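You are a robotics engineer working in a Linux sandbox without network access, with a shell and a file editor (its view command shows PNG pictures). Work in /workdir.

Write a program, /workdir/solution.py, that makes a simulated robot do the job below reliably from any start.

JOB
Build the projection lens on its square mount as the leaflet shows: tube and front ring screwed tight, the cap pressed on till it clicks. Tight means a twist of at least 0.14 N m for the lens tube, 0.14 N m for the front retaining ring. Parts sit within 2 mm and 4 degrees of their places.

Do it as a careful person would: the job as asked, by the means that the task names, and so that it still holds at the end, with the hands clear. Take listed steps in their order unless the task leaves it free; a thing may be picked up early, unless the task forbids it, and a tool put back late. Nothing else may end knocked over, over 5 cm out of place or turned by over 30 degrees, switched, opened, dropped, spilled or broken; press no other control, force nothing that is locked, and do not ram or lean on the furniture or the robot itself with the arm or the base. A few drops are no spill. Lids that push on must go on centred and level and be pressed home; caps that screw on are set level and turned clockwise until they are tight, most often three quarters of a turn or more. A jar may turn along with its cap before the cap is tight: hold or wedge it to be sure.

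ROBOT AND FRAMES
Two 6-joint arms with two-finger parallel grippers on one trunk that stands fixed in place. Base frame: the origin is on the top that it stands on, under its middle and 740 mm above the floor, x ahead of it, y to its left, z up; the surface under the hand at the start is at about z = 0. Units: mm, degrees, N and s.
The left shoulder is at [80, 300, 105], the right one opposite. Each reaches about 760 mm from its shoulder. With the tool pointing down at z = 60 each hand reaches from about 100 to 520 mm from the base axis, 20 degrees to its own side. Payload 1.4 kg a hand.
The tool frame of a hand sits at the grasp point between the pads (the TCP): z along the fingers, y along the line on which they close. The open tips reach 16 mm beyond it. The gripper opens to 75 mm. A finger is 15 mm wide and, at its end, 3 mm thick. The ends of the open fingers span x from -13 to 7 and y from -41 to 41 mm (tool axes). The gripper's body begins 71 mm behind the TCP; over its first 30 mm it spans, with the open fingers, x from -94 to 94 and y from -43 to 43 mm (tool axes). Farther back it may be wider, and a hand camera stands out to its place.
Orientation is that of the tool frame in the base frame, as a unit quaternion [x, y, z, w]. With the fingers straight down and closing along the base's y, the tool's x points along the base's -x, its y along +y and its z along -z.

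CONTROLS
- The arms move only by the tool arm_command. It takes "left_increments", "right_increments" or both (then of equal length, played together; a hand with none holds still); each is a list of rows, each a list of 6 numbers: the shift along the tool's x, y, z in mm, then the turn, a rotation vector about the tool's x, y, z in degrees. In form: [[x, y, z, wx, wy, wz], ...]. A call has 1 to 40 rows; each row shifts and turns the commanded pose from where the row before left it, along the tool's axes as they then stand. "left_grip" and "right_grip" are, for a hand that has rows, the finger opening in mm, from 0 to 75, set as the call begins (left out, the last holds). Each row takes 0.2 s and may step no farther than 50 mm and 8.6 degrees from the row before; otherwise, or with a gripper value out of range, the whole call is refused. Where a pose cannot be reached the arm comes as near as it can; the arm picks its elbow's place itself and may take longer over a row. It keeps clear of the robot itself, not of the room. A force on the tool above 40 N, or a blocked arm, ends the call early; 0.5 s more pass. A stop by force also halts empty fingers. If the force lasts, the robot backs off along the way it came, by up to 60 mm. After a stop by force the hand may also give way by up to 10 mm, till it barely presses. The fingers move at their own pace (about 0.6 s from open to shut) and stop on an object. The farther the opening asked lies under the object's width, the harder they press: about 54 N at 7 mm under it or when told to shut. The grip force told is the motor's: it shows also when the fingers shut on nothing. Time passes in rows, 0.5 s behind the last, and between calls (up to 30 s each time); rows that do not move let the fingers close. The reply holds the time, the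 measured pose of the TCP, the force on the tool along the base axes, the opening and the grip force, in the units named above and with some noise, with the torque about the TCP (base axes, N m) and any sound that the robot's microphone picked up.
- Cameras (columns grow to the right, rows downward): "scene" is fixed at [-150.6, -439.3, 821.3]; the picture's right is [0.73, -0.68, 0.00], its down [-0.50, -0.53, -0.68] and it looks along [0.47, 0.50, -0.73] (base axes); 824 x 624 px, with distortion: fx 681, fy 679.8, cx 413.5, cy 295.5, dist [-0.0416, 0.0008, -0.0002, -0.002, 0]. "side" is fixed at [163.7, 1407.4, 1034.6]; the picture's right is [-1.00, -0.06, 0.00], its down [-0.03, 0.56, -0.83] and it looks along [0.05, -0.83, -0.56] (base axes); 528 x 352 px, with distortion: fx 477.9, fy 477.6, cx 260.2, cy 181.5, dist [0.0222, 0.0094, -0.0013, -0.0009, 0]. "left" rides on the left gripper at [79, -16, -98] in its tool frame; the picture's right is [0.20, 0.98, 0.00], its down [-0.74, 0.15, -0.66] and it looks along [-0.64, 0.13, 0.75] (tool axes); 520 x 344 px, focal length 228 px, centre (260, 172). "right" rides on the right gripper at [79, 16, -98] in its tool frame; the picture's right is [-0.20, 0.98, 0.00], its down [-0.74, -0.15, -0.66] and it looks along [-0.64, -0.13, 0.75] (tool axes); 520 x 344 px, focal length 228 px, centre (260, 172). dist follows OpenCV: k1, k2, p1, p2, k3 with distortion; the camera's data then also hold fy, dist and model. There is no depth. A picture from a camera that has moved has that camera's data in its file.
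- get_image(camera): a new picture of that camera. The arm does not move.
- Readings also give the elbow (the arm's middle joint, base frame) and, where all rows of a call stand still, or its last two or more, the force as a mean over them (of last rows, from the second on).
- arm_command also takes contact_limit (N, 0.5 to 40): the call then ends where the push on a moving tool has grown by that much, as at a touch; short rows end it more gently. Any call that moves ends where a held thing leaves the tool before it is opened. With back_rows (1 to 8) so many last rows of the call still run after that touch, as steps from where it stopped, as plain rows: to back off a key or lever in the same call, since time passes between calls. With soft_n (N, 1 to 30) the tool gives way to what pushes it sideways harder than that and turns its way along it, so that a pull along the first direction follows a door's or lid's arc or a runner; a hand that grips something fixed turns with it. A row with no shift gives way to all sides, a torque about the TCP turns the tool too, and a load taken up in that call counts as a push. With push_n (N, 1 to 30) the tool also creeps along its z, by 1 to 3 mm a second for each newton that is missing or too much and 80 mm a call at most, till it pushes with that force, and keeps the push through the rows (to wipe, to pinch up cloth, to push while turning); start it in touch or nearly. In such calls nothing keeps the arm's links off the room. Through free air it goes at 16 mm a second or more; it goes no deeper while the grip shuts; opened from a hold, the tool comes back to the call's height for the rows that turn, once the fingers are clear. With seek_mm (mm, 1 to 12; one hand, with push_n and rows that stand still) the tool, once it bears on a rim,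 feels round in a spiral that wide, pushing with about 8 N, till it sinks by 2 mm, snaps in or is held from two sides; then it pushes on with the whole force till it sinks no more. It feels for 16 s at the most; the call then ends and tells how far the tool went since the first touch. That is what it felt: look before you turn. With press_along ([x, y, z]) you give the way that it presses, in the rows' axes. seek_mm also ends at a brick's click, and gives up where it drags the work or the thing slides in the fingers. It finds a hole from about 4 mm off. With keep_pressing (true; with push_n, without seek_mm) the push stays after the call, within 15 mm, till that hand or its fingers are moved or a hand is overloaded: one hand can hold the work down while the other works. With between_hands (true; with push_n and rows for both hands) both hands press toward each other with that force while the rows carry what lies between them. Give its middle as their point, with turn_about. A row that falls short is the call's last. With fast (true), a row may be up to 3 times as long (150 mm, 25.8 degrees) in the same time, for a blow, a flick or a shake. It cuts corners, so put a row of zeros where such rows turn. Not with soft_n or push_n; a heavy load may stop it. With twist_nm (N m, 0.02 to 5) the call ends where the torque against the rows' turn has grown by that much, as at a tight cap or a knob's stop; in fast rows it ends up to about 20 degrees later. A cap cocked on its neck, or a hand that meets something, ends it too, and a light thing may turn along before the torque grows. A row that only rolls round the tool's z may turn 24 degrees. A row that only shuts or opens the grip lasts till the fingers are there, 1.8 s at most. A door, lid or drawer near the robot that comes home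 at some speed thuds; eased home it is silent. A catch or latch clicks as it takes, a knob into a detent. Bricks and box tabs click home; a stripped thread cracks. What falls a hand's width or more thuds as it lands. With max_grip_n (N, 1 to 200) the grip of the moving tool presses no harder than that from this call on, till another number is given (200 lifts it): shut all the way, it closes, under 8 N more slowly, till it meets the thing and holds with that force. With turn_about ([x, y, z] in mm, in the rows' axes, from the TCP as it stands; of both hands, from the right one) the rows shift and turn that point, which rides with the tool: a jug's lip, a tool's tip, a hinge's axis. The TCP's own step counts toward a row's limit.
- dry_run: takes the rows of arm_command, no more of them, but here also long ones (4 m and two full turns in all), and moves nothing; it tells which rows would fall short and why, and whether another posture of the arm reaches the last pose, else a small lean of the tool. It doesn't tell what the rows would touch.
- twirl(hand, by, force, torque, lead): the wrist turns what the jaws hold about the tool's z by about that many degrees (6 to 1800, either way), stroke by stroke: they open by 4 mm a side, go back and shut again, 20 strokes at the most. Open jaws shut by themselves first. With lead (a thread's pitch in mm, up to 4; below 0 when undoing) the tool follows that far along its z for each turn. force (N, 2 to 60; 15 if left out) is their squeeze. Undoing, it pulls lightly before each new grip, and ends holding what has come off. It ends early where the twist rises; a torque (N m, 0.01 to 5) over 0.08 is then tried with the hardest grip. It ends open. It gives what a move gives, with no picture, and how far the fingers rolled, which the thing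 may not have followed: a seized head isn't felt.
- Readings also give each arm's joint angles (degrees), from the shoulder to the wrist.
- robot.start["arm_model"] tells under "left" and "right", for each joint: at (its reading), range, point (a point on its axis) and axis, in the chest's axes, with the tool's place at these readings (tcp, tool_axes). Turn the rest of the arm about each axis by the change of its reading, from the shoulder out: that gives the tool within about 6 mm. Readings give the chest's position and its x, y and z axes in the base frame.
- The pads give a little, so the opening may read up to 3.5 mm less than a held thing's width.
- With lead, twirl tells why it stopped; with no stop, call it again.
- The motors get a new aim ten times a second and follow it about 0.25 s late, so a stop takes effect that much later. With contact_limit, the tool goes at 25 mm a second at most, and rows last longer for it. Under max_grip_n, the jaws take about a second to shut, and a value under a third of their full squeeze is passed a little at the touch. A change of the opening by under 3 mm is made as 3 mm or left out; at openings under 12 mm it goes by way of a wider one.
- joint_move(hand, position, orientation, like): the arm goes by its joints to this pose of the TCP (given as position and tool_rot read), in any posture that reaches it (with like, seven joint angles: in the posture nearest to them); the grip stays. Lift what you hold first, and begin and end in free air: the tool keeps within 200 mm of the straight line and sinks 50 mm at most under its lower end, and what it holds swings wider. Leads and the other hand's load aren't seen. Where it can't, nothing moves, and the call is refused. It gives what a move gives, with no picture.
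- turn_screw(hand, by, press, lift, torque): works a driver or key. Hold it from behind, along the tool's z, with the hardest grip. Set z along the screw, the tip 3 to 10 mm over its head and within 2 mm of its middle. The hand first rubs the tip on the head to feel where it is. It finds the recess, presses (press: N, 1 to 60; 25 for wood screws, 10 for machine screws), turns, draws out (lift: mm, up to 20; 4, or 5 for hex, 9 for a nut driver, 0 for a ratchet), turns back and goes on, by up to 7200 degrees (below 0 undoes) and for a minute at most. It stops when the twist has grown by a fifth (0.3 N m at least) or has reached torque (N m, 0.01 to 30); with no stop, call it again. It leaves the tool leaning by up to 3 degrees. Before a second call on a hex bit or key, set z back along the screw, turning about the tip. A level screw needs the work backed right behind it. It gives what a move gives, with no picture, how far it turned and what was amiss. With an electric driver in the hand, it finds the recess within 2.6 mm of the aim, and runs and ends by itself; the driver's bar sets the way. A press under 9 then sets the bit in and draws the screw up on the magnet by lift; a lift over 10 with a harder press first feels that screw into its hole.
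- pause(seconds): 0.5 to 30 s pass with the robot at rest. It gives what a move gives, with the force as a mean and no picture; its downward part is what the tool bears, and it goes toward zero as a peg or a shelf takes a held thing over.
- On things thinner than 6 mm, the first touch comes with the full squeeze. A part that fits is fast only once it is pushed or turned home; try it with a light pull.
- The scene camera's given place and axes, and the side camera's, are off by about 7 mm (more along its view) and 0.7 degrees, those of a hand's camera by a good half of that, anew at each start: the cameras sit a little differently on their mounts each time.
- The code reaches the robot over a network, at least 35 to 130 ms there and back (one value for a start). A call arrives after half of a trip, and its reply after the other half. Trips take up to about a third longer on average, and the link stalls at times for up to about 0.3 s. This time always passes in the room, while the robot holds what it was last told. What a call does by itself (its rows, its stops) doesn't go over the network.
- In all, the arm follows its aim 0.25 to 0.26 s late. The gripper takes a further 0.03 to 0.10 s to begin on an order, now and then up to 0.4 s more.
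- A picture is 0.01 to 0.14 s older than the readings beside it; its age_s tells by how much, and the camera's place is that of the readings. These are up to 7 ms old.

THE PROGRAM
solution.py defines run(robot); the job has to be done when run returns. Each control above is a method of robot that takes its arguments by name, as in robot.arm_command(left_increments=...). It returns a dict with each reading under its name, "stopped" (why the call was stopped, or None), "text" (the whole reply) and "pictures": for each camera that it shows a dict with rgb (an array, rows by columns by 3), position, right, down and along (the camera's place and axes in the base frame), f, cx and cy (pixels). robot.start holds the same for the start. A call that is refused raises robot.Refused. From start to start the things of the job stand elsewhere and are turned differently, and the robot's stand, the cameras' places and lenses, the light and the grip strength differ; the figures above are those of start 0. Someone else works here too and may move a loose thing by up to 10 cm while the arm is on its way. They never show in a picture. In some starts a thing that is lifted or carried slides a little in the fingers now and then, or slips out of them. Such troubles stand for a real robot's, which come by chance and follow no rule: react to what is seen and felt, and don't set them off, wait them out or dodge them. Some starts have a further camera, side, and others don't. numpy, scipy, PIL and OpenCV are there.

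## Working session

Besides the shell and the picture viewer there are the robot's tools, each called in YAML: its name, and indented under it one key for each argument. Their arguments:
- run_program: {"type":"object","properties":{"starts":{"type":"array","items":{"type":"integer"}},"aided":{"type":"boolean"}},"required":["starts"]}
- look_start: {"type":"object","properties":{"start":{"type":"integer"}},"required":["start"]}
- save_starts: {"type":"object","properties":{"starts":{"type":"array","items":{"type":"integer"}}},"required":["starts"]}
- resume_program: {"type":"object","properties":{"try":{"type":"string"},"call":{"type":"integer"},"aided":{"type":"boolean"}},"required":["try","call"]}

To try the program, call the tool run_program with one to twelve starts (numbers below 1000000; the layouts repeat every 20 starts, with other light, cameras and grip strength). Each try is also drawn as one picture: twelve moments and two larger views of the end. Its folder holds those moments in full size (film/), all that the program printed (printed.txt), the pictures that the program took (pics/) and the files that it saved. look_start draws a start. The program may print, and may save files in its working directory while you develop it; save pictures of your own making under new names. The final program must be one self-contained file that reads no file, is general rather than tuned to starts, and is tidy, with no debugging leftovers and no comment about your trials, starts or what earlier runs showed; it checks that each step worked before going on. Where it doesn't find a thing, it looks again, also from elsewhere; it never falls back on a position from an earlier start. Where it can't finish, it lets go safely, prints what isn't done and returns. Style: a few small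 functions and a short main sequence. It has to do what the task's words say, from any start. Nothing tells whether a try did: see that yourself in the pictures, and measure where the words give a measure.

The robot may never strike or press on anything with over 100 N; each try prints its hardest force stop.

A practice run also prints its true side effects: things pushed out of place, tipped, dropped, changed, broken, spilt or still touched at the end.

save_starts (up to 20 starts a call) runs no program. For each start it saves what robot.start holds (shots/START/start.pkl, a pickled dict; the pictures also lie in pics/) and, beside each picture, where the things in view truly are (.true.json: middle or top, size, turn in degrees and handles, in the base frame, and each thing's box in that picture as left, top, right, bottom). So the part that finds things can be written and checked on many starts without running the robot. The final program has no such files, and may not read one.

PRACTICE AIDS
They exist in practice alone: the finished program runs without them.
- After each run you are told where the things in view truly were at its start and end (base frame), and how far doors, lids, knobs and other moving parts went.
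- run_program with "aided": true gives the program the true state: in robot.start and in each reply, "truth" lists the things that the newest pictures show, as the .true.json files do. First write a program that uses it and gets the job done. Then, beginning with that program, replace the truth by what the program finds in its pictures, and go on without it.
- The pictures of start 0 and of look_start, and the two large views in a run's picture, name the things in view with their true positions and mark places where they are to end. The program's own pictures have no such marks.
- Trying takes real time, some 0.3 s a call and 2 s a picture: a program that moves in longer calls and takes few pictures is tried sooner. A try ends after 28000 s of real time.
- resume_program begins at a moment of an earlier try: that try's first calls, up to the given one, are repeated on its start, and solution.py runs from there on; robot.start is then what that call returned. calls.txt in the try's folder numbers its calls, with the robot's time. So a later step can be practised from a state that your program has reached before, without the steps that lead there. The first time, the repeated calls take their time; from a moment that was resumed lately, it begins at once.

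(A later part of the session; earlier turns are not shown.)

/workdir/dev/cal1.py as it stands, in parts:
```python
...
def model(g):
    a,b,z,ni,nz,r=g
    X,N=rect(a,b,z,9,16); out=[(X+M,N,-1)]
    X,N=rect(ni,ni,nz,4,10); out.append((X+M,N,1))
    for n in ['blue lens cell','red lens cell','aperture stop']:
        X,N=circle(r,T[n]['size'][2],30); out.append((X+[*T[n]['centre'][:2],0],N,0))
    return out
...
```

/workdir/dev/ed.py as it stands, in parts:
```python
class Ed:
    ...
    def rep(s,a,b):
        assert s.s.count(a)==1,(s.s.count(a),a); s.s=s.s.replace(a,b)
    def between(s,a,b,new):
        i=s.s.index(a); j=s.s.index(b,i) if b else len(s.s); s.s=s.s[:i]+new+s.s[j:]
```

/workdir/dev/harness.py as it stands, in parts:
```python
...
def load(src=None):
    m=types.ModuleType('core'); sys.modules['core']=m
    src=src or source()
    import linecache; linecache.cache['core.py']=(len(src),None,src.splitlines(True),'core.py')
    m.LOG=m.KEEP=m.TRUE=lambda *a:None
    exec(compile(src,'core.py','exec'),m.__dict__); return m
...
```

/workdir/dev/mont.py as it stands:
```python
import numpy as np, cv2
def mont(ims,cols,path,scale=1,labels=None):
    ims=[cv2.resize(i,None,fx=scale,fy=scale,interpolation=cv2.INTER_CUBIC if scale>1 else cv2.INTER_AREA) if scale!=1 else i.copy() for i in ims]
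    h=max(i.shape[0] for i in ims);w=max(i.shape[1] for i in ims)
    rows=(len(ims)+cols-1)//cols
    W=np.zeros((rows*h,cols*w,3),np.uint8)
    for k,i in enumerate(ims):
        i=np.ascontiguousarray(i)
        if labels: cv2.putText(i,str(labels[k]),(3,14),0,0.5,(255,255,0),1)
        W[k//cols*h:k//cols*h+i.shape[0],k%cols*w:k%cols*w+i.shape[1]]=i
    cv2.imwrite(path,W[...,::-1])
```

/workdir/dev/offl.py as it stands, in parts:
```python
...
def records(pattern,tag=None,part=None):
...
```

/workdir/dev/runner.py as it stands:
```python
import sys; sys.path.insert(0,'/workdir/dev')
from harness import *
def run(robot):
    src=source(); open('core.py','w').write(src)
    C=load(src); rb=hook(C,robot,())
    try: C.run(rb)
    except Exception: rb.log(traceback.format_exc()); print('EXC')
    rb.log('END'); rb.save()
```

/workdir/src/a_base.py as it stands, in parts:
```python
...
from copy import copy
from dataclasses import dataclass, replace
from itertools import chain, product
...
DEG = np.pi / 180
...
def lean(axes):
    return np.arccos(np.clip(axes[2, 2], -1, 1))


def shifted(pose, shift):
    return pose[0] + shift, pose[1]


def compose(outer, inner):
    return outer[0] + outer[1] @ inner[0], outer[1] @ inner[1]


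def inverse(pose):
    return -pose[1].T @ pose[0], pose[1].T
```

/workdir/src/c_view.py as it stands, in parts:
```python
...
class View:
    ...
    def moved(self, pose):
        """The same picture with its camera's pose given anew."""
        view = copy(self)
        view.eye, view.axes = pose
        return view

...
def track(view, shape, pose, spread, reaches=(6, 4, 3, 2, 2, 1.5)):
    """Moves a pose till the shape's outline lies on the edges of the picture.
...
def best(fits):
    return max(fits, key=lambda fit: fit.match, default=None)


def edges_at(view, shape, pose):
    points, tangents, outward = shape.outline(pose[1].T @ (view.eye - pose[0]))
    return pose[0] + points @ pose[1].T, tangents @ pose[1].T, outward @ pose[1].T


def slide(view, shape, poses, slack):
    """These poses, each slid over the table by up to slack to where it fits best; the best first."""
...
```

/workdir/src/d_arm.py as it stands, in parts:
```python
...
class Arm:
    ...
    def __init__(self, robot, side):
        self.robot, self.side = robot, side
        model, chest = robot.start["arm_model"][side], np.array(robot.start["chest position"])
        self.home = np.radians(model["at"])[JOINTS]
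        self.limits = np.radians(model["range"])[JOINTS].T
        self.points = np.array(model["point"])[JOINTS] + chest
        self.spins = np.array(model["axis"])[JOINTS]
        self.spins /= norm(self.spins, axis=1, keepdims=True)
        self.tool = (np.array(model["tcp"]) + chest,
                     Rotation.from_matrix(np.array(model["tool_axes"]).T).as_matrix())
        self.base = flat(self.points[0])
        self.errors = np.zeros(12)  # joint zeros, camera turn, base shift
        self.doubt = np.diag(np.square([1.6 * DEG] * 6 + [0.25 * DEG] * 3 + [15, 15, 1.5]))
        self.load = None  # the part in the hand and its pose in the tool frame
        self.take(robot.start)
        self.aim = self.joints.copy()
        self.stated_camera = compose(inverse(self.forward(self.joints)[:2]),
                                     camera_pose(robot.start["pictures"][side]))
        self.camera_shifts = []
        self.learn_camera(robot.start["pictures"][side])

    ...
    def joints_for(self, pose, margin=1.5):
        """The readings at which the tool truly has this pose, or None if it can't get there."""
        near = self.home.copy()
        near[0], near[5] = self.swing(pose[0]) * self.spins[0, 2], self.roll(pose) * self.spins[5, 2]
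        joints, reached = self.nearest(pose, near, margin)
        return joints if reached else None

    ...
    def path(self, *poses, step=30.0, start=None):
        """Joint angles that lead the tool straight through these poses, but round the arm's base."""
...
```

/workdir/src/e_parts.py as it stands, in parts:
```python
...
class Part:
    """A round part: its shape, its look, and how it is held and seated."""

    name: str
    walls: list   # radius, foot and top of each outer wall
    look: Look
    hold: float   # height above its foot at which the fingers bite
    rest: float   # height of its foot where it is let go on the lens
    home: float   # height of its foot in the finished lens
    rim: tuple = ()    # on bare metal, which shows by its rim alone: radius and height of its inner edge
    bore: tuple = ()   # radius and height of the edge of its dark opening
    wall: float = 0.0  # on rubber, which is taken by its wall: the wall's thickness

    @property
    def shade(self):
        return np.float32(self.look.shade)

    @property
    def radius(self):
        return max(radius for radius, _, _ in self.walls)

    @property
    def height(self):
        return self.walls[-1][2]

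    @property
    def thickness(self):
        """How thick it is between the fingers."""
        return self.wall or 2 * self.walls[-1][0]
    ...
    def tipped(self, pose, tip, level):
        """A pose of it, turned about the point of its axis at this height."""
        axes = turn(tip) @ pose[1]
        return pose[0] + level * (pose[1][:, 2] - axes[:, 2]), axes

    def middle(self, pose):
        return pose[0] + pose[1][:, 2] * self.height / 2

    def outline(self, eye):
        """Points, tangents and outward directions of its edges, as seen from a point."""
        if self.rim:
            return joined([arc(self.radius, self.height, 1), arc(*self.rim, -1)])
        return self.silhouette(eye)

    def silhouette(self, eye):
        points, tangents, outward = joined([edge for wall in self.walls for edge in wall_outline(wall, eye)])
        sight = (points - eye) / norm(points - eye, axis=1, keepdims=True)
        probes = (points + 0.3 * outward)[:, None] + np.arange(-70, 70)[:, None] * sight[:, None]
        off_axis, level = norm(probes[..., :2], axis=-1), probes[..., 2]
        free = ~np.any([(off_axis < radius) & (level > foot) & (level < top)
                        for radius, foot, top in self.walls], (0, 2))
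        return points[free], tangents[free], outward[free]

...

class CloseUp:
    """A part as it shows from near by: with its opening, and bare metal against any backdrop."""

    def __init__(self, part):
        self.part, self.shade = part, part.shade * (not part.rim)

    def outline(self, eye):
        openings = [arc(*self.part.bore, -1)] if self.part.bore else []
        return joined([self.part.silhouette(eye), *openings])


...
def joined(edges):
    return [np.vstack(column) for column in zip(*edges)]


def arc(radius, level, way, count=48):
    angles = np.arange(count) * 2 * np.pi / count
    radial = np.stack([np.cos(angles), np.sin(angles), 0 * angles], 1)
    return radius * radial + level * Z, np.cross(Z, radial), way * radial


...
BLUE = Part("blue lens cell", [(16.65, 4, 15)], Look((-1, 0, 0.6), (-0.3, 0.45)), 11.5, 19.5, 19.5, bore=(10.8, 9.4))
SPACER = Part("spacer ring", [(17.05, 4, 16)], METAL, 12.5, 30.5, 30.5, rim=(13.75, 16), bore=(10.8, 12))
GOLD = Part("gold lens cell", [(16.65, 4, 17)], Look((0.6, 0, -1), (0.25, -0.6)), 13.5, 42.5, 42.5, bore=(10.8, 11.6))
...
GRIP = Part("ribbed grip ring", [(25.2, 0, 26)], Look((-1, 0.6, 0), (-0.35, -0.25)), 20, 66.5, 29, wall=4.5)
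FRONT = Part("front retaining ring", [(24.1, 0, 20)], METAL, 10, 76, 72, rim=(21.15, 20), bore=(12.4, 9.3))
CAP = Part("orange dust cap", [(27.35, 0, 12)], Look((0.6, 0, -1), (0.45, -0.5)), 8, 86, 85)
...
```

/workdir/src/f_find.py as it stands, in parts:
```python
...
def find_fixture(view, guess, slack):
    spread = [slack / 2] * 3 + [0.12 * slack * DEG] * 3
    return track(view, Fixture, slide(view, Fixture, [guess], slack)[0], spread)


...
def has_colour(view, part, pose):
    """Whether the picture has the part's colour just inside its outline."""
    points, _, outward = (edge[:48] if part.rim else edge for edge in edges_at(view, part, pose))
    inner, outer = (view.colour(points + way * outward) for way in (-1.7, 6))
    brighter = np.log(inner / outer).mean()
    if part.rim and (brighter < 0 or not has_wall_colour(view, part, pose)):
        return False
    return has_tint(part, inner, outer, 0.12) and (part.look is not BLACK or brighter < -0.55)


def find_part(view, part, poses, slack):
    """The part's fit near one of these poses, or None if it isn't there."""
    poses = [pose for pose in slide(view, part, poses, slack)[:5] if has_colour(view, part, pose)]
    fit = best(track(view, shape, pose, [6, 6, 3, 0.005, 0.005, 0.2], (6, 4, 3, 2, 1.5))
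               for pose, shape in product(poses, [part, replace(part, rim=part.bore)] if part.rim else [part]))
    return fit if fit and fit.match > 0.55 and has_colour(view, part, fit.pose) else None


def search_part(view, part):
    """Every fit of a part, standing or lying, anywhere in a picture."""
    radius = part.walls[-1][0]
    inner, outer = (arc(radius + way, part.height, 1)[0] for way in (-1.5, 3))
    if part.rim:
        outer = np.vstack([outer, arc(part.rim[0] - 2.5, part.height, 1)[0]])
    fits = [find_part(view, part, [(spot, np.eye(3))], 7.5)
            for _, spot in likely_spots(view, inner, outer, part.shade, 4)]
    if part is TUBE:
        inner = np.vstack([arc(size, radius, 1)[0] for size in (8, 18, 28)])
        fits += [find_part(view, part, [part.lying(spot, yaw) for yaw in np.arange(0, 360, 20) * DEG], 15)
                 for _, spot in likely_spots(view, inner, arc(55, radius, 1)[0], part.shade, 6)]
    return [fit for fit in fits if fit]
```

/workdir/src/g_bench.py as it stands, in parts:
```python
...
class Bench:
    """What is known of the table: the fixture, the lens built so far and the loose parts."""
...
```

```bash
cd /workdir && cat > /tmp/a.py <<'E'
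import sys; sys.path.insert(0,'/workdir/dev')
from offl import *
P=FRONT
for bore in ((),(12.4,9.3),(12.5,9)):
    P.bore=bore; R=[]
    for d in records('02[58]_*','held',P):
        if 'foot' not in d: continue
        v=d['view']; fx=find_fixture(v,d['mount'],9)
        f=track(v.moved(d['camera']),CloseUp(P),d['extra'],[3, 0.4, 1.5, 0.005, 0.03, 0.001])
        foot,ax=compose(inverse(fx.pose),compose(d['pose'],f.pose)); e=d['pose'][1].T@(foot-d['foot'])
        R.append([f.match,*e,lean(ax)/DEG-d['tilt']])
    R=np.array(R); print(bore,len(R),R.mean(0),R.std(0),R[:,0].min())
# elbows at picks
import re
for p in sorted(glob.glob('/workdir/runs/02[58]_*/data.pkl')):
    Pk=pickle.load(open(p,'rb'))
    class R: start=Pk['start']
    B=Bench(R); o=[]
    for d in Pk['data']:
        if d['tag'] in('pick','held'):
            A=B.arms[d['side']=='right']; j=A.joints_for(d['pose'],0)
            o.append((round(j[2]/DEG) if j is not None else -1,d['tag'][0]+d['part'][:3]))
    print(p.split('/')[-2],sorted(set(o))[:4])
E
python3 /tmp/a.py; cat dev/plan20.py
```

```text
() 30 [ 0.61  0.27 -0.02 -0.55 -0.02] [0.08 0.48 0.32 0.88 1.1 ] 0.4381188154220581
(12.4, 9.3) 30 [ 0.6   0.69 -0.06 -1.06  0.79] [0.09 0.51 0.3  0.66 1.23] 0.4298262298107147
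(12.5, 9) 30 [ 0.57  0.68 -0.07 -1.12  0.83] [0.1  0.59 0.32 0.71 1.39] 0.3873694837093353
025_start0 [(23, 'pfro'), (35, 'pape'), (59, 'hred'), (62, 'hape')]
025_start1 [(-1, 'hlen'), (-1, 'pape'), (-1, 'pgol'), (60, 'hlen')]
025_start2 [(55, 'prib'), (69, 'pora'), (86, 'pgol'), (87, 'pgol')]
025_start3 [(41, 'prib'), (69, 'pgol'), (73, 'plen'), (73, 'pora')]
025_start4 [(36, 'prib'), (70, 'plen'), (76, 'plen'), (77, 'plen')]
025_start6 [(36, 'pora'), (73, 'pblu'), (77, 'pred'), (77, 'prib')]
025_start7 [(55, 'pora'), (56, 'pora'), (77, 'prib'), (78, 'hlen')]
025_start8 [(40, 'pspa'), (55, 'pblu'), (64, 'hape'), (66, 'hape')]
028_start1 [(-1, 'pape'), (-1, 'pfro'), (-1, 'pgol'), (61, 'hlen')]
028_start10 [(-1, 'hrib'), (49, 'pfro'), (52, 'pfro'), (60, 'hfro')]
028_start11 [(38, 'pfro'), (54, 'pspa'), (59, 'pred'), (66, 'hred')]
028_start12 [(-1, 'pspa'), (45, 'pred'), (58, 'pfro'), (59, 'pfro')]
028_start14 [(57, 'pred'), (69, 'hape'), (69, 'hgol'), (69, 'hred')]
028_start15 [(35, 'pgol'), (50, 'pape'), (54, 'plen'), (55, 'plen')]
028_start16 [(-1, 'pred'), (33, 'prib'), (61, 'pora'), (84, 'pgol')]
028_start17 [(-1, 'pora'), (41, 'pblu'), (48, 'pgol'), (60, 'hblu')]
028_start18 [(29, 'pblu'), (40, 'pgol'), (58, 'pgol'), (62, 'hblu')]
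028_start19 [(44, 'prib'), (66, 'pora'), (81, 'pgol'), (90, 'hlen')]
028_start8 [(-1, 'hora'), (31, 'pfro'), (38, 'pspa'), (55, 'pblu')]
028_start9 [(-1, 'hape'), (-1, 'hrib'), (-1, 'pape'), (-1, 'pgol')]
import sys; sys.path.insert(0,'/workdir/dev')
from offl import *
import json
def truth(s):
    T={}
    for f in glob.glob(f'/workdir/shots/{s}/pics/*.true.json'):
        for t in json.load(open(f))['things']: T[t['name']]=t
    return T
C.Arm.can_take=lambda s,p:True; C.call_on=lambda *a:0
for s in (map(int,sys.argv[1:]) if sys.argv[1:] else range(20)):
    class R: start=pickle.load(open(f'/workdir/shots/{s}/start.pkl','rb'))
    B=Bench(R); T=truth(s); B.mount=(flat(np.array(T['square lens mount']['centre'])),np.eye(3))
    for P in PARTS:
        t=T[P.name]; c=flat(np.array(t['centre']))
        B.seen[P]=Fit(P.lying(c,t['yaw']*DEG) if t['tilt']>45 else (c,np.eye(3)),None,1)
    out=[]; t0=time.time()
    for P in PARTS:
        o=P.name[:3]+':'
        for k in range(5):
            plan=next(plans(B,P),None)
            if plan is None: o+='NONE'; break
            A,held,goal=plan; g=compose(B.seen[P].pose,inverse(held))
            d=lambda g:f"{wrap(heading(np.cross(g[1][:,1],Z))-A.swing(g[0]))/DEG:.0f}/{np.arctan2(held[1][0,2],-held[1][2,2])/DEG if not is_lying(compose(g,held)) else 180-lean(g[1])/DEG:.0f}"
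            o+=f"{A.side[0]}{d(g)}"
            if goal is None:
                y=yaw_over_lens(B,P,held)-A.swing(B.mount[0]); o+=f'@{y/DEG:.0f}' if abs(y)>.1 else ''; break
            B.seen[P]=Fit(compose(goal,held),None,1); o+=f">({B.seen[P].pose[0][0]:.0f},{B.seen[P].pose[0][1]:.0f}){d(goal)} "
        out.append(o); del B.seen[P]; B.top[2]=max(B.top[2],P.home+P.height)
    print(s,' | '.join(out),f'{time.time()-t0:.1f}s')
```

```bash
cd /workdir && cat > /tmp/e.py <<'E'
import sys; sys.path.insert(0,'/workdir/dev')
from ed import Ed
with Ed('a_base.py') as e:
    e.rep("import dataclass, replace","import dataclass")
with Ed('e_parts.py') as e:
    e.rep("    rim: tuple = ()    # on bare metal, which shows by its rim alone: radius and height of its inner edge\n","    rims: tuple = ()   # on bare metal: radius and height of each inner edge that may show\n")
    e.between('''    def outline(self, eye):
        """Points, tangents''','''        points, tangents, outward = joined([edge for wall''','''    @property
    def shapes(self):
        """The ways in which it may show on the table."""
        return [Rim(self, inner) for inner in self.rims] or [self]

    def outline(self, eye):
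        """Points, tangents and outward directions of its silhouette, as seen from a point."""
''')
    e.rep('''class CloseUp:''','''class Rim:
    """A part of bare metal, which shows on the table by its pale top alone."""

    shade = BRIGHT

    def __init__(self, part, inner):
        self.edges = joined([arc(part.radius, part.height, 1), arc(*inner, -1)])

    def outline(self, eye):
        return self.edges


class CloseUp:''')
    e.rep("(not part.rim)","(not part.rims)"); e.rep("self.part.silhouette(eye)","self.part.outline(eye)")
    e.rep("rim=(13.75, 16), bore=(10.8, 12))","\n              rims=((13.75, 16), (10.8, 12)), bore=(10.8, 12))")
    e.rep("rim=(21.15, 20), bore=(12.4, 9.3))","rims=((21.15, 20), (12.4, 9.3)))")
with Ed('f_find.py') as e:
    e.rep("(edge[:48] if part.rim else edge for edge in edges_at(view, part, pose))","(edge[:48] if part.rims else edge for edge in edges_at(view, part.shapes[0], pose))")
    e.rep("if part.rim and (","if part.rims and (")
    e.rep("slide(view, part, poses, slack)[:5]","slide(view, part.shapes[0], poses, slack)[:5]")
    e.rep("[part, replace(part, rim=part.bore)] if part.rim else [part]","part.shapes")
    e.rep("    if part.rim:\n","    if part.rims:\n"); e.rep("part.rim[0] - 2.5","part.rims[0][0] - 2.5")
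with Ed('d_arm.py') as e:
    e.rep('''        self.points = np.array(model["point"])''','''        self.limits[0, 2] = 18 * DEG  # a straighter elbow steers badly
        self.points = np.array(model["point"])''')
E
python3 /tmp/e.py && python3 /tmp/chk.py && python3 dev/plan20.py | grep -c NONE
cat > solution.py <<'E'
def run(robot):
    def show(r): print(r['t'],r['right_position'],r['right_force'],r['right_torque'],r['right_width'],r['right_grasp_force'],r.get('stopped'),[ (t['centre'],t['tilt']) for t in r.get('truth',[]) if 'ribbed' in t['name']])
    show(robot.start)
    robot.get_image(camera='right')
    show(robot.arm_command(right_increments=[[0]*6],right_grip=0,max_grip_n=10))
    show(robot.get_image(camera='right'))
    show(robot.arm_command(right_increments=[[0]*6],right_grip=0,max_grip_n=10))
    show(robot.get_image(camera='right'))
E
```

```text
blue lens cell 20 []
spacer ring 23 [('025/1', 150, False, array([ 1., -1., 32.]), 8)]
gold lens cell 24 []
aperture stop 20 []
red lens cell 19 []
lens tube 39 []
ribbed grip ring 18 []
front retaining ring 49 []
orange dust cap 30 []
spacer ring [0.78 0.81 0.83 0.83 0.83 0.83 0.84 0.85] 0.8951615691184998 1.2160631312591261 2.6286429392626007
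survey 41 45 0.94 bad [0.59 0.7  0.73]
front retaining ring [0.   0.66 0.68 0.73 0.73 0.73 0.75 0.76] 0.9109565615653992 2.9085149271931012 1.4582579331472185
survey 40 48 0.89 bad []
0
```

resume_program:
  try: "028_start17"
  call: 338
  aided: true

```text
start 17: the program crashed; ended at 654 s after 3 calls; force stops 0; side effects: ls grip is still touched; picture: runs/029_start17/film.png
truly, at the start (base frame, mm): blue lens cell middle [246.0, 170.0, 8.0], turned -28.0 degrees; spacer ring middle [421.0, -179.0, 8.0], turned -57.0 degrees; gold lens cell middle [315.0, 38.0, 9.0], turned 138.0 degrees; aperture stop middle [375.0, -389.0, 7.0], turned -120.0 degrees; red lens cell middle [159.0, -25.0, 7.0], turned 87.0 degrees; ribbed grip ring middle [379.0, 308.0, 13.0], turned -105.0 degrees; lens tube middle [236.0, -268.0, 32.0], turned -91.0 degrees; front retaining ring middle [306.0, -136.0, 10.0], turned -115.0 degrees; orange dust cap middle [416.0, 70.0, 6.0], turned 99.0 degrees; square lens mount middle [330.0, -60.0, 16.0], turned -90.0 degrees; sealed lens paper pack middle [660.0, 330.0, 23.0], turned -85.0 degrees; dust blower middle [665.0, -410.0, 66.0], turned -90.0 degrees; lens leaflet middle [611.0, -47.0, 133.0], turned -96.0 degrees
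truly, at the end (base frame, mm): blue lens cell middle [330.0, -60.0, 27.0], turned 48.0 degrees; gold lens cell middle [329.0, -60.0, 50.0], turned 122.0 degrees; aperture stop middle [330.0, -60.0, 61.0], turned -67.0 degrees; red lens cell middle [330.0, -60.0, 71.0], turned 57.0 degrees; ribbed grip ring middle [215.0, 30.0, 14.0], turned -176.0 degrees; lens tube middle [330.0, -60.0, 47.0], turned -10.0 degrees; front retaining ring middle [306.0, -136.0, 10.0], turned -115.0 degrees; orange dust cap middle [416.0, 70.0, 6.0], turned 99.0 degrees; square lens mount middle [330.0, -60.0, 16.0], turned -91.0 degrees; lens leaflet middle [611.0, -47.0, 133.0], turned -96.0 degrees; sealed lens paper pack middle [660.0, 330.0, 23.0], turned -85.0 degrees
651.3 [231.5, 25.6, 34.9] [0.0, -0.4, 0.7] [-0.04, 0.02, -0.04] 20.9 0.1 None [([214.0, 28.0, 13.0], 0)]
653.7 [230.1, 24.8, 31.6] [-1.7, -1.1, 0.5] [0.07, 0.01, -0.03] 5.9 13.2 None [([215.0, 30.0, 14.0], 3)]
Traceback (most recent call last):
  File "solution.py", line 6, in run
    show(robot.get_image(camera='right'))
    ~~~~^^^^^^^^^^^^^^^^^^^^^^^^^^^^^^^^^
  File "solution.py", line 2, in show
    def show(r): print(r['t'],r['right_position'],r['right_force'],r['right_torque'],r['right_width'],r['right_grasp_force'],r.get('stopped'),[ (t['centre'],t['tilt']) for t in r.get('truth',[]) if 'ribbed' in t['name']])
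                       ~^^^^^
KeyError: 't'
```

```bash
cd /workdir && cp dev/runner.py solution.py; for f in runs/02[3-8]_*/log.txt; do awk -v f=$f '/ look /{l=$0} /plan /{p=$0} /TROUBLE.*left the/{t=1; r=$0; next} t&&/ T\[/{split(f,a,"/"); match(l,/T\[.*/); print a[2], substr(p,index(p,"plan")+5,22), "|", substr(l,RSTART), "->", substr($0,index($0,"T[")), substr(r,index(r,"TROUBLE")+8,22); t=0}' $f; done; grep -h -i -e sound -e snap -e thud -e click -e heard runs/028_*/log.txt | sed 's/^[^]]*\]//' | cut -c1-160 | sed 's/[0-9.]\+/N/g' | sort | uniq -c; grep -B1 -A1 SLID runs/028_*/log.txt | grep -e held -e SLID | cut -c1-200
```

```text
024_start0 blue lens cell left [3 | T[39.  74.   0.5] 0 -135.0 -> T[39.  74.   0.5] 0 -135.0 stopped in row 7 (left
025_start0 lens tube right [ 411. | T[  63.  -372.    -8.5] 94 89.0 -> T[  36.  -370.    -8.5] 94 172.0 stopped in row 4 (righ
025_start2 gold lens cell right [ | T[-35.  184.    0.5] 0 49.0 -> T[-34.  183.    0.5] 0 49.0 stopped in row 1 (righ
025_start2 gold lens cell right [ | T[-34.  183.    0.5] 0 49.0 -> T[-33.  179.    0.5] 0 51.0 stopped in row 5 (righ
028_start10 lens tube right [ 370. | T[  41.  -345.    -8.5] 94 77.0 -> T[  45.  -343.    -8.5] 94 56.0 stopped in row 6 (righ
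028_start18 gold lens cell right [ | T[-30.   76.    0.5] 0 -160.0 -> T[-30.   76.    0.5] 0 -160.0 stopped in row 2 (righ
      1  TEXT ['heard: snap', 'stops so far: N, the hardest at N N']
      8  TEXT ['heard: snap']
runs/028_start10/log.txt:[535 p97 1007s]   SLID 0.5
runs/028_start10/log.txt-[535 p97 1007s]   held 48.0 0.63 [-0.98  0.   19.09] [ 0.12  0.39 -0.05] [ 0.04 -0.24 -0.  ] T[ 0. -1. 97.] 0 -38.0
runs/028_start11/log.txt-[105 p34 204s]   held 33.1 0.66 [ 1.58 -0.03 24.33] [-0.32  0.32 -0.06] [ 0.04  1.52 -0.  ] T[ 1.  0. 52.] 0 -175.0
runs/028_start11/log.txt:[107 p35 210s]   SLID 0.44
runs/028_start11/log.txt-[107 p35 210s]   held 33.1 0.61 [ 1.26  0.29 24.27] [ 2.64 -0.41 -2.95] [-0.01  4.09 -0.  ] T[ 1.  0. 44.] 2 -175.0
runs/028_start8/log.txt:[406 p61 796s]   SLID 0.63
runs/028_start8/log.txt-[406 p61 796s]   held 48.0 0.77 [-1.57 -0.02 22.29] [ 1.16  0.48 -1.95] [ 0.08 -0.31  0.  ] T[ 0.  1. 98.] 1 120.0
runs/028_start9/log.txt-[199 p47 381s]   held 33.2 0.57 [-1.47  0.06 18.82] [-0.1   0.27 -0.29] [ 0.01  0.45 -0.  ] T[ 2.  -1.  76.5] 1 104.0
runs/028_start9/log.txt:[201 p48 387s]   SLID 0.52
runs/028_start9/log.txt-[201 p48 387s]   held 33.2 0.64 [-1.57  0.33 18.53] [ 2.03  0.22 -2.38] [ 0.02 16.79  0.  ] T[ 1.   0.  67.5] 1 104.0
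```

```bash
cd /workdir && python3 dev/seats.py 028 lens ribbed front orange | cut -c1-120; grep -h stroke runs/028_*/log.txt | awk '{print $5}' | awk '{if($1<p) printf "%s ",p; p=$1} END{print p}'; grep -h -B1 snap runs/028_*/log.txt | grep -v -e '^--' | grep -A1 TEXT | head -0; for f in runs/028_*/log.txt; do grep press $f | tail -2 | awk '{printf "%s:%s ", $5,$6} END{print ""}'; done
```

```text
lens
  1 m0.48 err[-0.3 -1.6 -1.5] arm[ 0.9 -0.7] h  0.1 down[ 0.   1.  21.5] 2
 10 m0.59 err[-0.3 -0.1  1.7] arm[-0.3 -0.3] h  2.4 down[ 1.   0.  20.5] 1
 11 m0.66 err[ 0.7 -0.5  1.4] arm[ 0.5 -0.9] h  1.6 down[ 0.   0.  20.5] 1
 12 m0.54 err[ 0.1 -0.4  1.5] arm[-0.6 -0.1] h  1.8 down[ 1.   0.  20.5] 3
 14 m0.61 err[ 0.3 -0.8  1.2] arm[0.2 0.6] h  2.4 down[ 0.   1.  20.5] 4
 15 m0.64 err[ 1.  -0.8  1.5] arm[ 0.6 -0.7] h  1.4 down[ 0.   0.  20.5] 1
 16 m0.53 err[ 0.4 -0.1  0.7] arm[1.1 0.3] h  1.4 down[ 0.  -1.  20.5] 1
 17 m0.49 err[ 0.5 -0.1  0.8] arm[0.2 0.7] h  1.1 down[ 0.   0.  19.5] 0
 18 m0.50 err[-0.4 -0.1  0.7] arm[ 0.7 -0.7] h  1.6 down[ 1.  -2.  21.5] 4
 19 m0.50 err[-0.3 -0.4  2.2] arm[-0.1 -0.4] h  2.4 down[-1.   0.  20.5] 3
  8 m0.49 err[1.3 0.1 0.3] arm[ 1.3 -0.9] h  0.8 down[ 1.   0.  20.5] 1
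  9 m0.53 err[0.5 0.4 1.4] arm[-0.2  0.5] h  1.4 down[ 0.   0.  20.5] 0
ribbed
  1 m0.60 err[-0.4 -0.8 -0.2] arm[ 0.4 -0.1] h -0.8 down[ 0.  0. 67.] 2
 10 m0.47 err[-0.3  0.8  2.4] arm[-0.3 -0. ] h  0.8 down[ 0. -1. 66.] 1
 11 m0.64 err[-0.9  0.2  1.5] arm[-0.4 -0.5] h  0.2 down[ 0.  0. 66.] 1
 12 m0.64 err[-0.3  1.2  1.8] arm[0.2 0.5] h  0.1 down[ 1. -1. 65.] 2
 14 m0.58 err[-1.2 -0.8  2.1] arm[-0.1 -0.2] h  1.4 down[ 0.  0. 66.] 2
 15 m0.53 err[-0.9 -0.6  0.8] arm[0.4 0.3] h -0.5 down[ 0.  0. 65.] 0
 16 m0.61 err[-0.6 -1.   2.2] arm[0.  0.1] h -0.9 down[ 0.  0. 64.] 0
 18 m0.62 err[-0.9 -0.4  2.3] arm[ 0. -0.] h -0.6 down[ 0.  0. 64.] 2
 19 m0.66 err[-0.6 -0.3  2. ] arm[ 0.  -0.5] h -0.4 down[ 0.  0. 65.] 2
  8 m0.52 err[0.5 0.4 1.2] arm[ 0.4 -0. ] h -0.6 down[-1.  0. 65.] 1
  9 m0.53 err[-0.4  0.6  1.4] arm[ 0.4 -0.1] h -1.7 down[ 0.  0. 64.] 1
front
 10 m0.56 err[-0.2  0.6 -0.2] arm[-0.2  1.2] h -1.2 down[ 0.  0. 76.] 0
 11 m0.52 err[-0.5 -0.3  0.5] arm[0.3 0.6] h  0.2 down[ 0.  0. 76.] 1
 14 m0.73 err[0.3 0.2 1. ] arm[-0.8 -0.8] h  0.4 down[ 0.  0. 76.] 0
 16 m0.64 err[-0.6 -0.4  0.3] arm[0.2 0.1] h  0.3 down[ 0.  0. 76.] 0
 17 m0.70 err[-0.3  0.1  1.4] arm[-0.3  0.2] h  0.7 down[ 0.  0. 76.] 0
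 18 m0.62 err[-0.3 -0.4  0.5] arm[0.6 0.7] h  0.2 down[ 0.  0. 76.] 0
 19 m0.67 err[-0.1 -0.5  0.7] arm[0.2 0.3] h  0.9 down[ 0.  0. 76.] 0
  8 m0.79 err[-0.2 -0.6  0.5] arm[-1.   0.5] h  0.4 down[ 0.  0. 76.] 0
  9 m0.49 err[-0.2  0.4  0.5] arm[ 0.5 -0.5] h -0.4 down[ 0.  0. 76.] 0
orange
 10 m0.83 err[0.3 0.8 0.7] arm[ 0.3 -0.3] h  0.2 down[ 0.  0. 86.] 0
 11 m0.77 err[0.2 0.2 1.4] arm[-0.4 -0.4] h  0.7 down[ 0.  0. 86.] 0
 14 m0.79 err[ 0.1 -0.1  0.7] arm[ 0.2 -0. ] h  0.7 down[ 0.  0. 86.] 0
 16 m0.85 err[ 0.1 -0.2  0.1] arm[ 0.8 -0.4] h -0.5 down[ 0.  0. 86.] 0
 17 m0.96 err[-0.3 -0.8  1.2] arm[-0.1  0.2] h  0.7 down[ 0.  0. 86.] 1
 18 m0.73 err[ 0.5 -0.7  0.5] arm[0.5 0.3] h -0.0 down[ 0.  0. 86.] 0
 19 m0.79 err[-0.4 -0.5  1.4] arm[0.3 0.6] h  0.8 down[ 0.  0. 86.] 0
  8 m0.83 err[-0.2  0.3 -0. ] arm[0.  0.3] h -0.5 down[ 0.  0. 86.] 0
  9 m0.93 err[0.2 0.3 1.2] arm[ 0.8 -0.7] h  0.2 down[ 0.  0. 86.] 0
1096.81 1095.26 1086.33 1088.2 1086.93 1085.62 1086.86 1087.28 1099.52 1090.47 1089.05 1093.3 1091.38 1091.51 1092.77 1088.08 1090.66 1091.73 1087.49 1101.84 1088.95

32:16.6 36:16.8 
24:11.6 28:13.7 

44:19.6 48:22.3 

24:17.2 28:19.4 
36:17.0 40:20.0 
16:9.7 20:12.0 
24:17.6 28:20.0 
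32:13.8 36:17.0 
32:15.7 36:16.8 
```

```bash
cd /workdir && cat > /tmp/a.py <<'E'
import sys; sys.path.insert(0,'/workdir/dev')
from offl import *
out=[]
for d in records('02[458]_*','held'):
    if 'foot' not in d: continue
    P=d['P']; v=d['view']; fx=find_fixture(v,d['mount'],9); held=d['extra']
    near, spread = v.moved(d['camera']), [3, 0.4, 1.5, 0.005, 0.03, 0.001]
    fit = track(near, CloseUp(P), held, spread)
    slid = best(track(near, CloseUp(P), P.tipped(shifted(held, x * X + z * Z), tip * Y, P.hold), spread)
                for x, z, tip in product((0, -6, 6), (0, 5, -4), (0, -0.15, 0.15, -0.3, 0.3)))
    def err(f):
        foot,ax=compose(inverse(fx.pose),compose(d['pose'],f.pose))
        return norm((P.middle((foot,ax))-d['foot']-Z*P.height/2)*[1,1,.5]),abs(lean(ax)/DEG-d['tilt'])
    out.append((P.name[:6],d['run'],d['n'],fit.match,slid.match,*err(fit),*err(slid)))
pickle.dump(out,open('/tmp/held.pkl','wb'))
for o in out:
    if o[4]>o[3]+.1 or o[5]>2.2: print(o[:3],np.array(o[3:]))
for P in PARTS:
    a=np.array([o[3:] for o in out if o[0]==P.name[:6]]); print(P.name,len(a),np.percentile(a[:,0],[0,10,50]),np.percentile(a[:,2],[50,90,100]))
E
time python3 /tmp/a.py
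```

```text
('spacer', '024/13', 94) [0.56 0.66 0.62 0.17 0.92 3.59]
('blue l', '024/2', 50) [0.68 0.76 2.97 3.6  1.79 1.96]
('blue l', '024/2', 52) [0.72 0.8  3.61 2.06 1.96 3.35]
('spacer', '024/2', 80) [0.34 0.39 4.86 2.5  8.36 3.5 ]
('spacer', '024/2', 82) [0.28 0.5  3.62 2.33 5.93 5.87]
('gold l', '024/2', 145) [0.34 0.35 3.53 3.2  1.54 7.27]
('gold l', '024/2', 148) [0.48 0.63 3.59 3.41 1.77 1.33]
('apertu', '024/2', 177) [0.14 0.37 4.69 0.24 3.66 3.4 ]
('apertu', '024/2', 180) [0.35 0.43 5.82 0.49 7.58 0.36]
('red le', '024/2', 233) [0.22 0.32 4.56 1.12 6.99 8.48]
('red le', '024/2', 235) [ 0.37  0.44  3.69  2.07  0.46 18.57]
('front ', '025/0', 465) [0.44 0.55 0.69 1.68 2.62 4.18]
('lens t', '025/1', 295) [0.44 0.58 2.3  0.21 3.58 7.9 ]
('lens t', '025/2', 380) [0.33 0.56 3.74 1.87 0.95 0.1 ]
('orange', '025/3', 652) [0.73 0.84 0.3  0.01 0.46 4.54]
('apertu', '025/4', 175) [0.57 0.67 0.77 1.48 0.84 7.62]
('front ', '028/10', 535) [0.5  0.63 0.73 2.45 1.09 0.5 ]
('spacer', '028/11', 107) [0.44 0.61 1.32 2.1  3.54 1.9 ]
('orange', '028/11', 477) [0.76 0.87 0.39 0.03 0.77 1.15]
('gold l', '028/15', 152) [0.7  0.78 2.38 0.6  1.39 7.06]
('gold l', '028/15', 155) [0.73 0.8  2.53 0.49 1.18 6.9 ]
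('front ', '028/8', 406) [0.63 0.77 1.62 0.16 0.64 0.1 ]
('apertu', '028/9', 201) [ 0.52  0.64  2.68  0.32  2.01 15.54]
('front ', '028/9', 487) [0.46 0.57 0.33 2.26 1.42 0.35]
('front ', '028/9', 489) [ 0.49  0.61  0.37  0.99  4.2  14.86]
blue lens cell 46 [0.62 0.75 0.86] [0.76 1.44 3.61]
spacer ring 50 [0.28 0.53 0.64] [0.8  1.66 4.86]
gold lens cell 48 [0.34 0.58 0.63] [0.8  1.38 3.59]
aperture stop 47 [0.14 0.54 0.64] [0.78 1.53 5.82]
red lens cell 44 [0.22 0.53 0.6 ] [0.85 1.35 4.56]
lens tube 43 [0.33 0.48 0.51] [0.97 1.61 3.74]
ribbed grip ring 38 [0.47 0.53 0.6 ] [1.23 1.59 1.68]
front retaining ring 34 [0.44 0.49 0.63] [0.74 1.05 1.62]
orange dust cap 34 [0.73 0.76 0.83] [0.77 1.25 2.19]
real	1m50.740s
user	1m49.005s
sys	0m0.700s
```

```bash
cd /workdir && cat > /tmp/a.py <<'E'
import sys; sys.path.insert(0,'/workdir/dev')
from offl import *
import json
from PIL import Image
ims=[];lab=[]
for s in range(20):
    f=glob.glob(f'/workdir/shots/{s}/pics/*scene.true.json')[0]
    t=[t for t in json.load(open(f))['things'] if 'leaflet' in t['name']]
    if not t: continue
    b=[v for k,v in t[0].items() if 'box' in k][0]
    im=np.array(Image.open(f.replace('.true.json','.png')).convert('RGB'))[max(0,int(b[1])):int(b[3]),max(0,int(b[0])):int(b[2])]
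    ims.append(cv2.resize(im,(330,330),interpolation=cv2.INTER_CUBIC)); lab.append(str(s))
mont(ims,5,'/tmp/m.png',1,lab)
E
python3 /tmp/a.py
```

```text
(no output)
```

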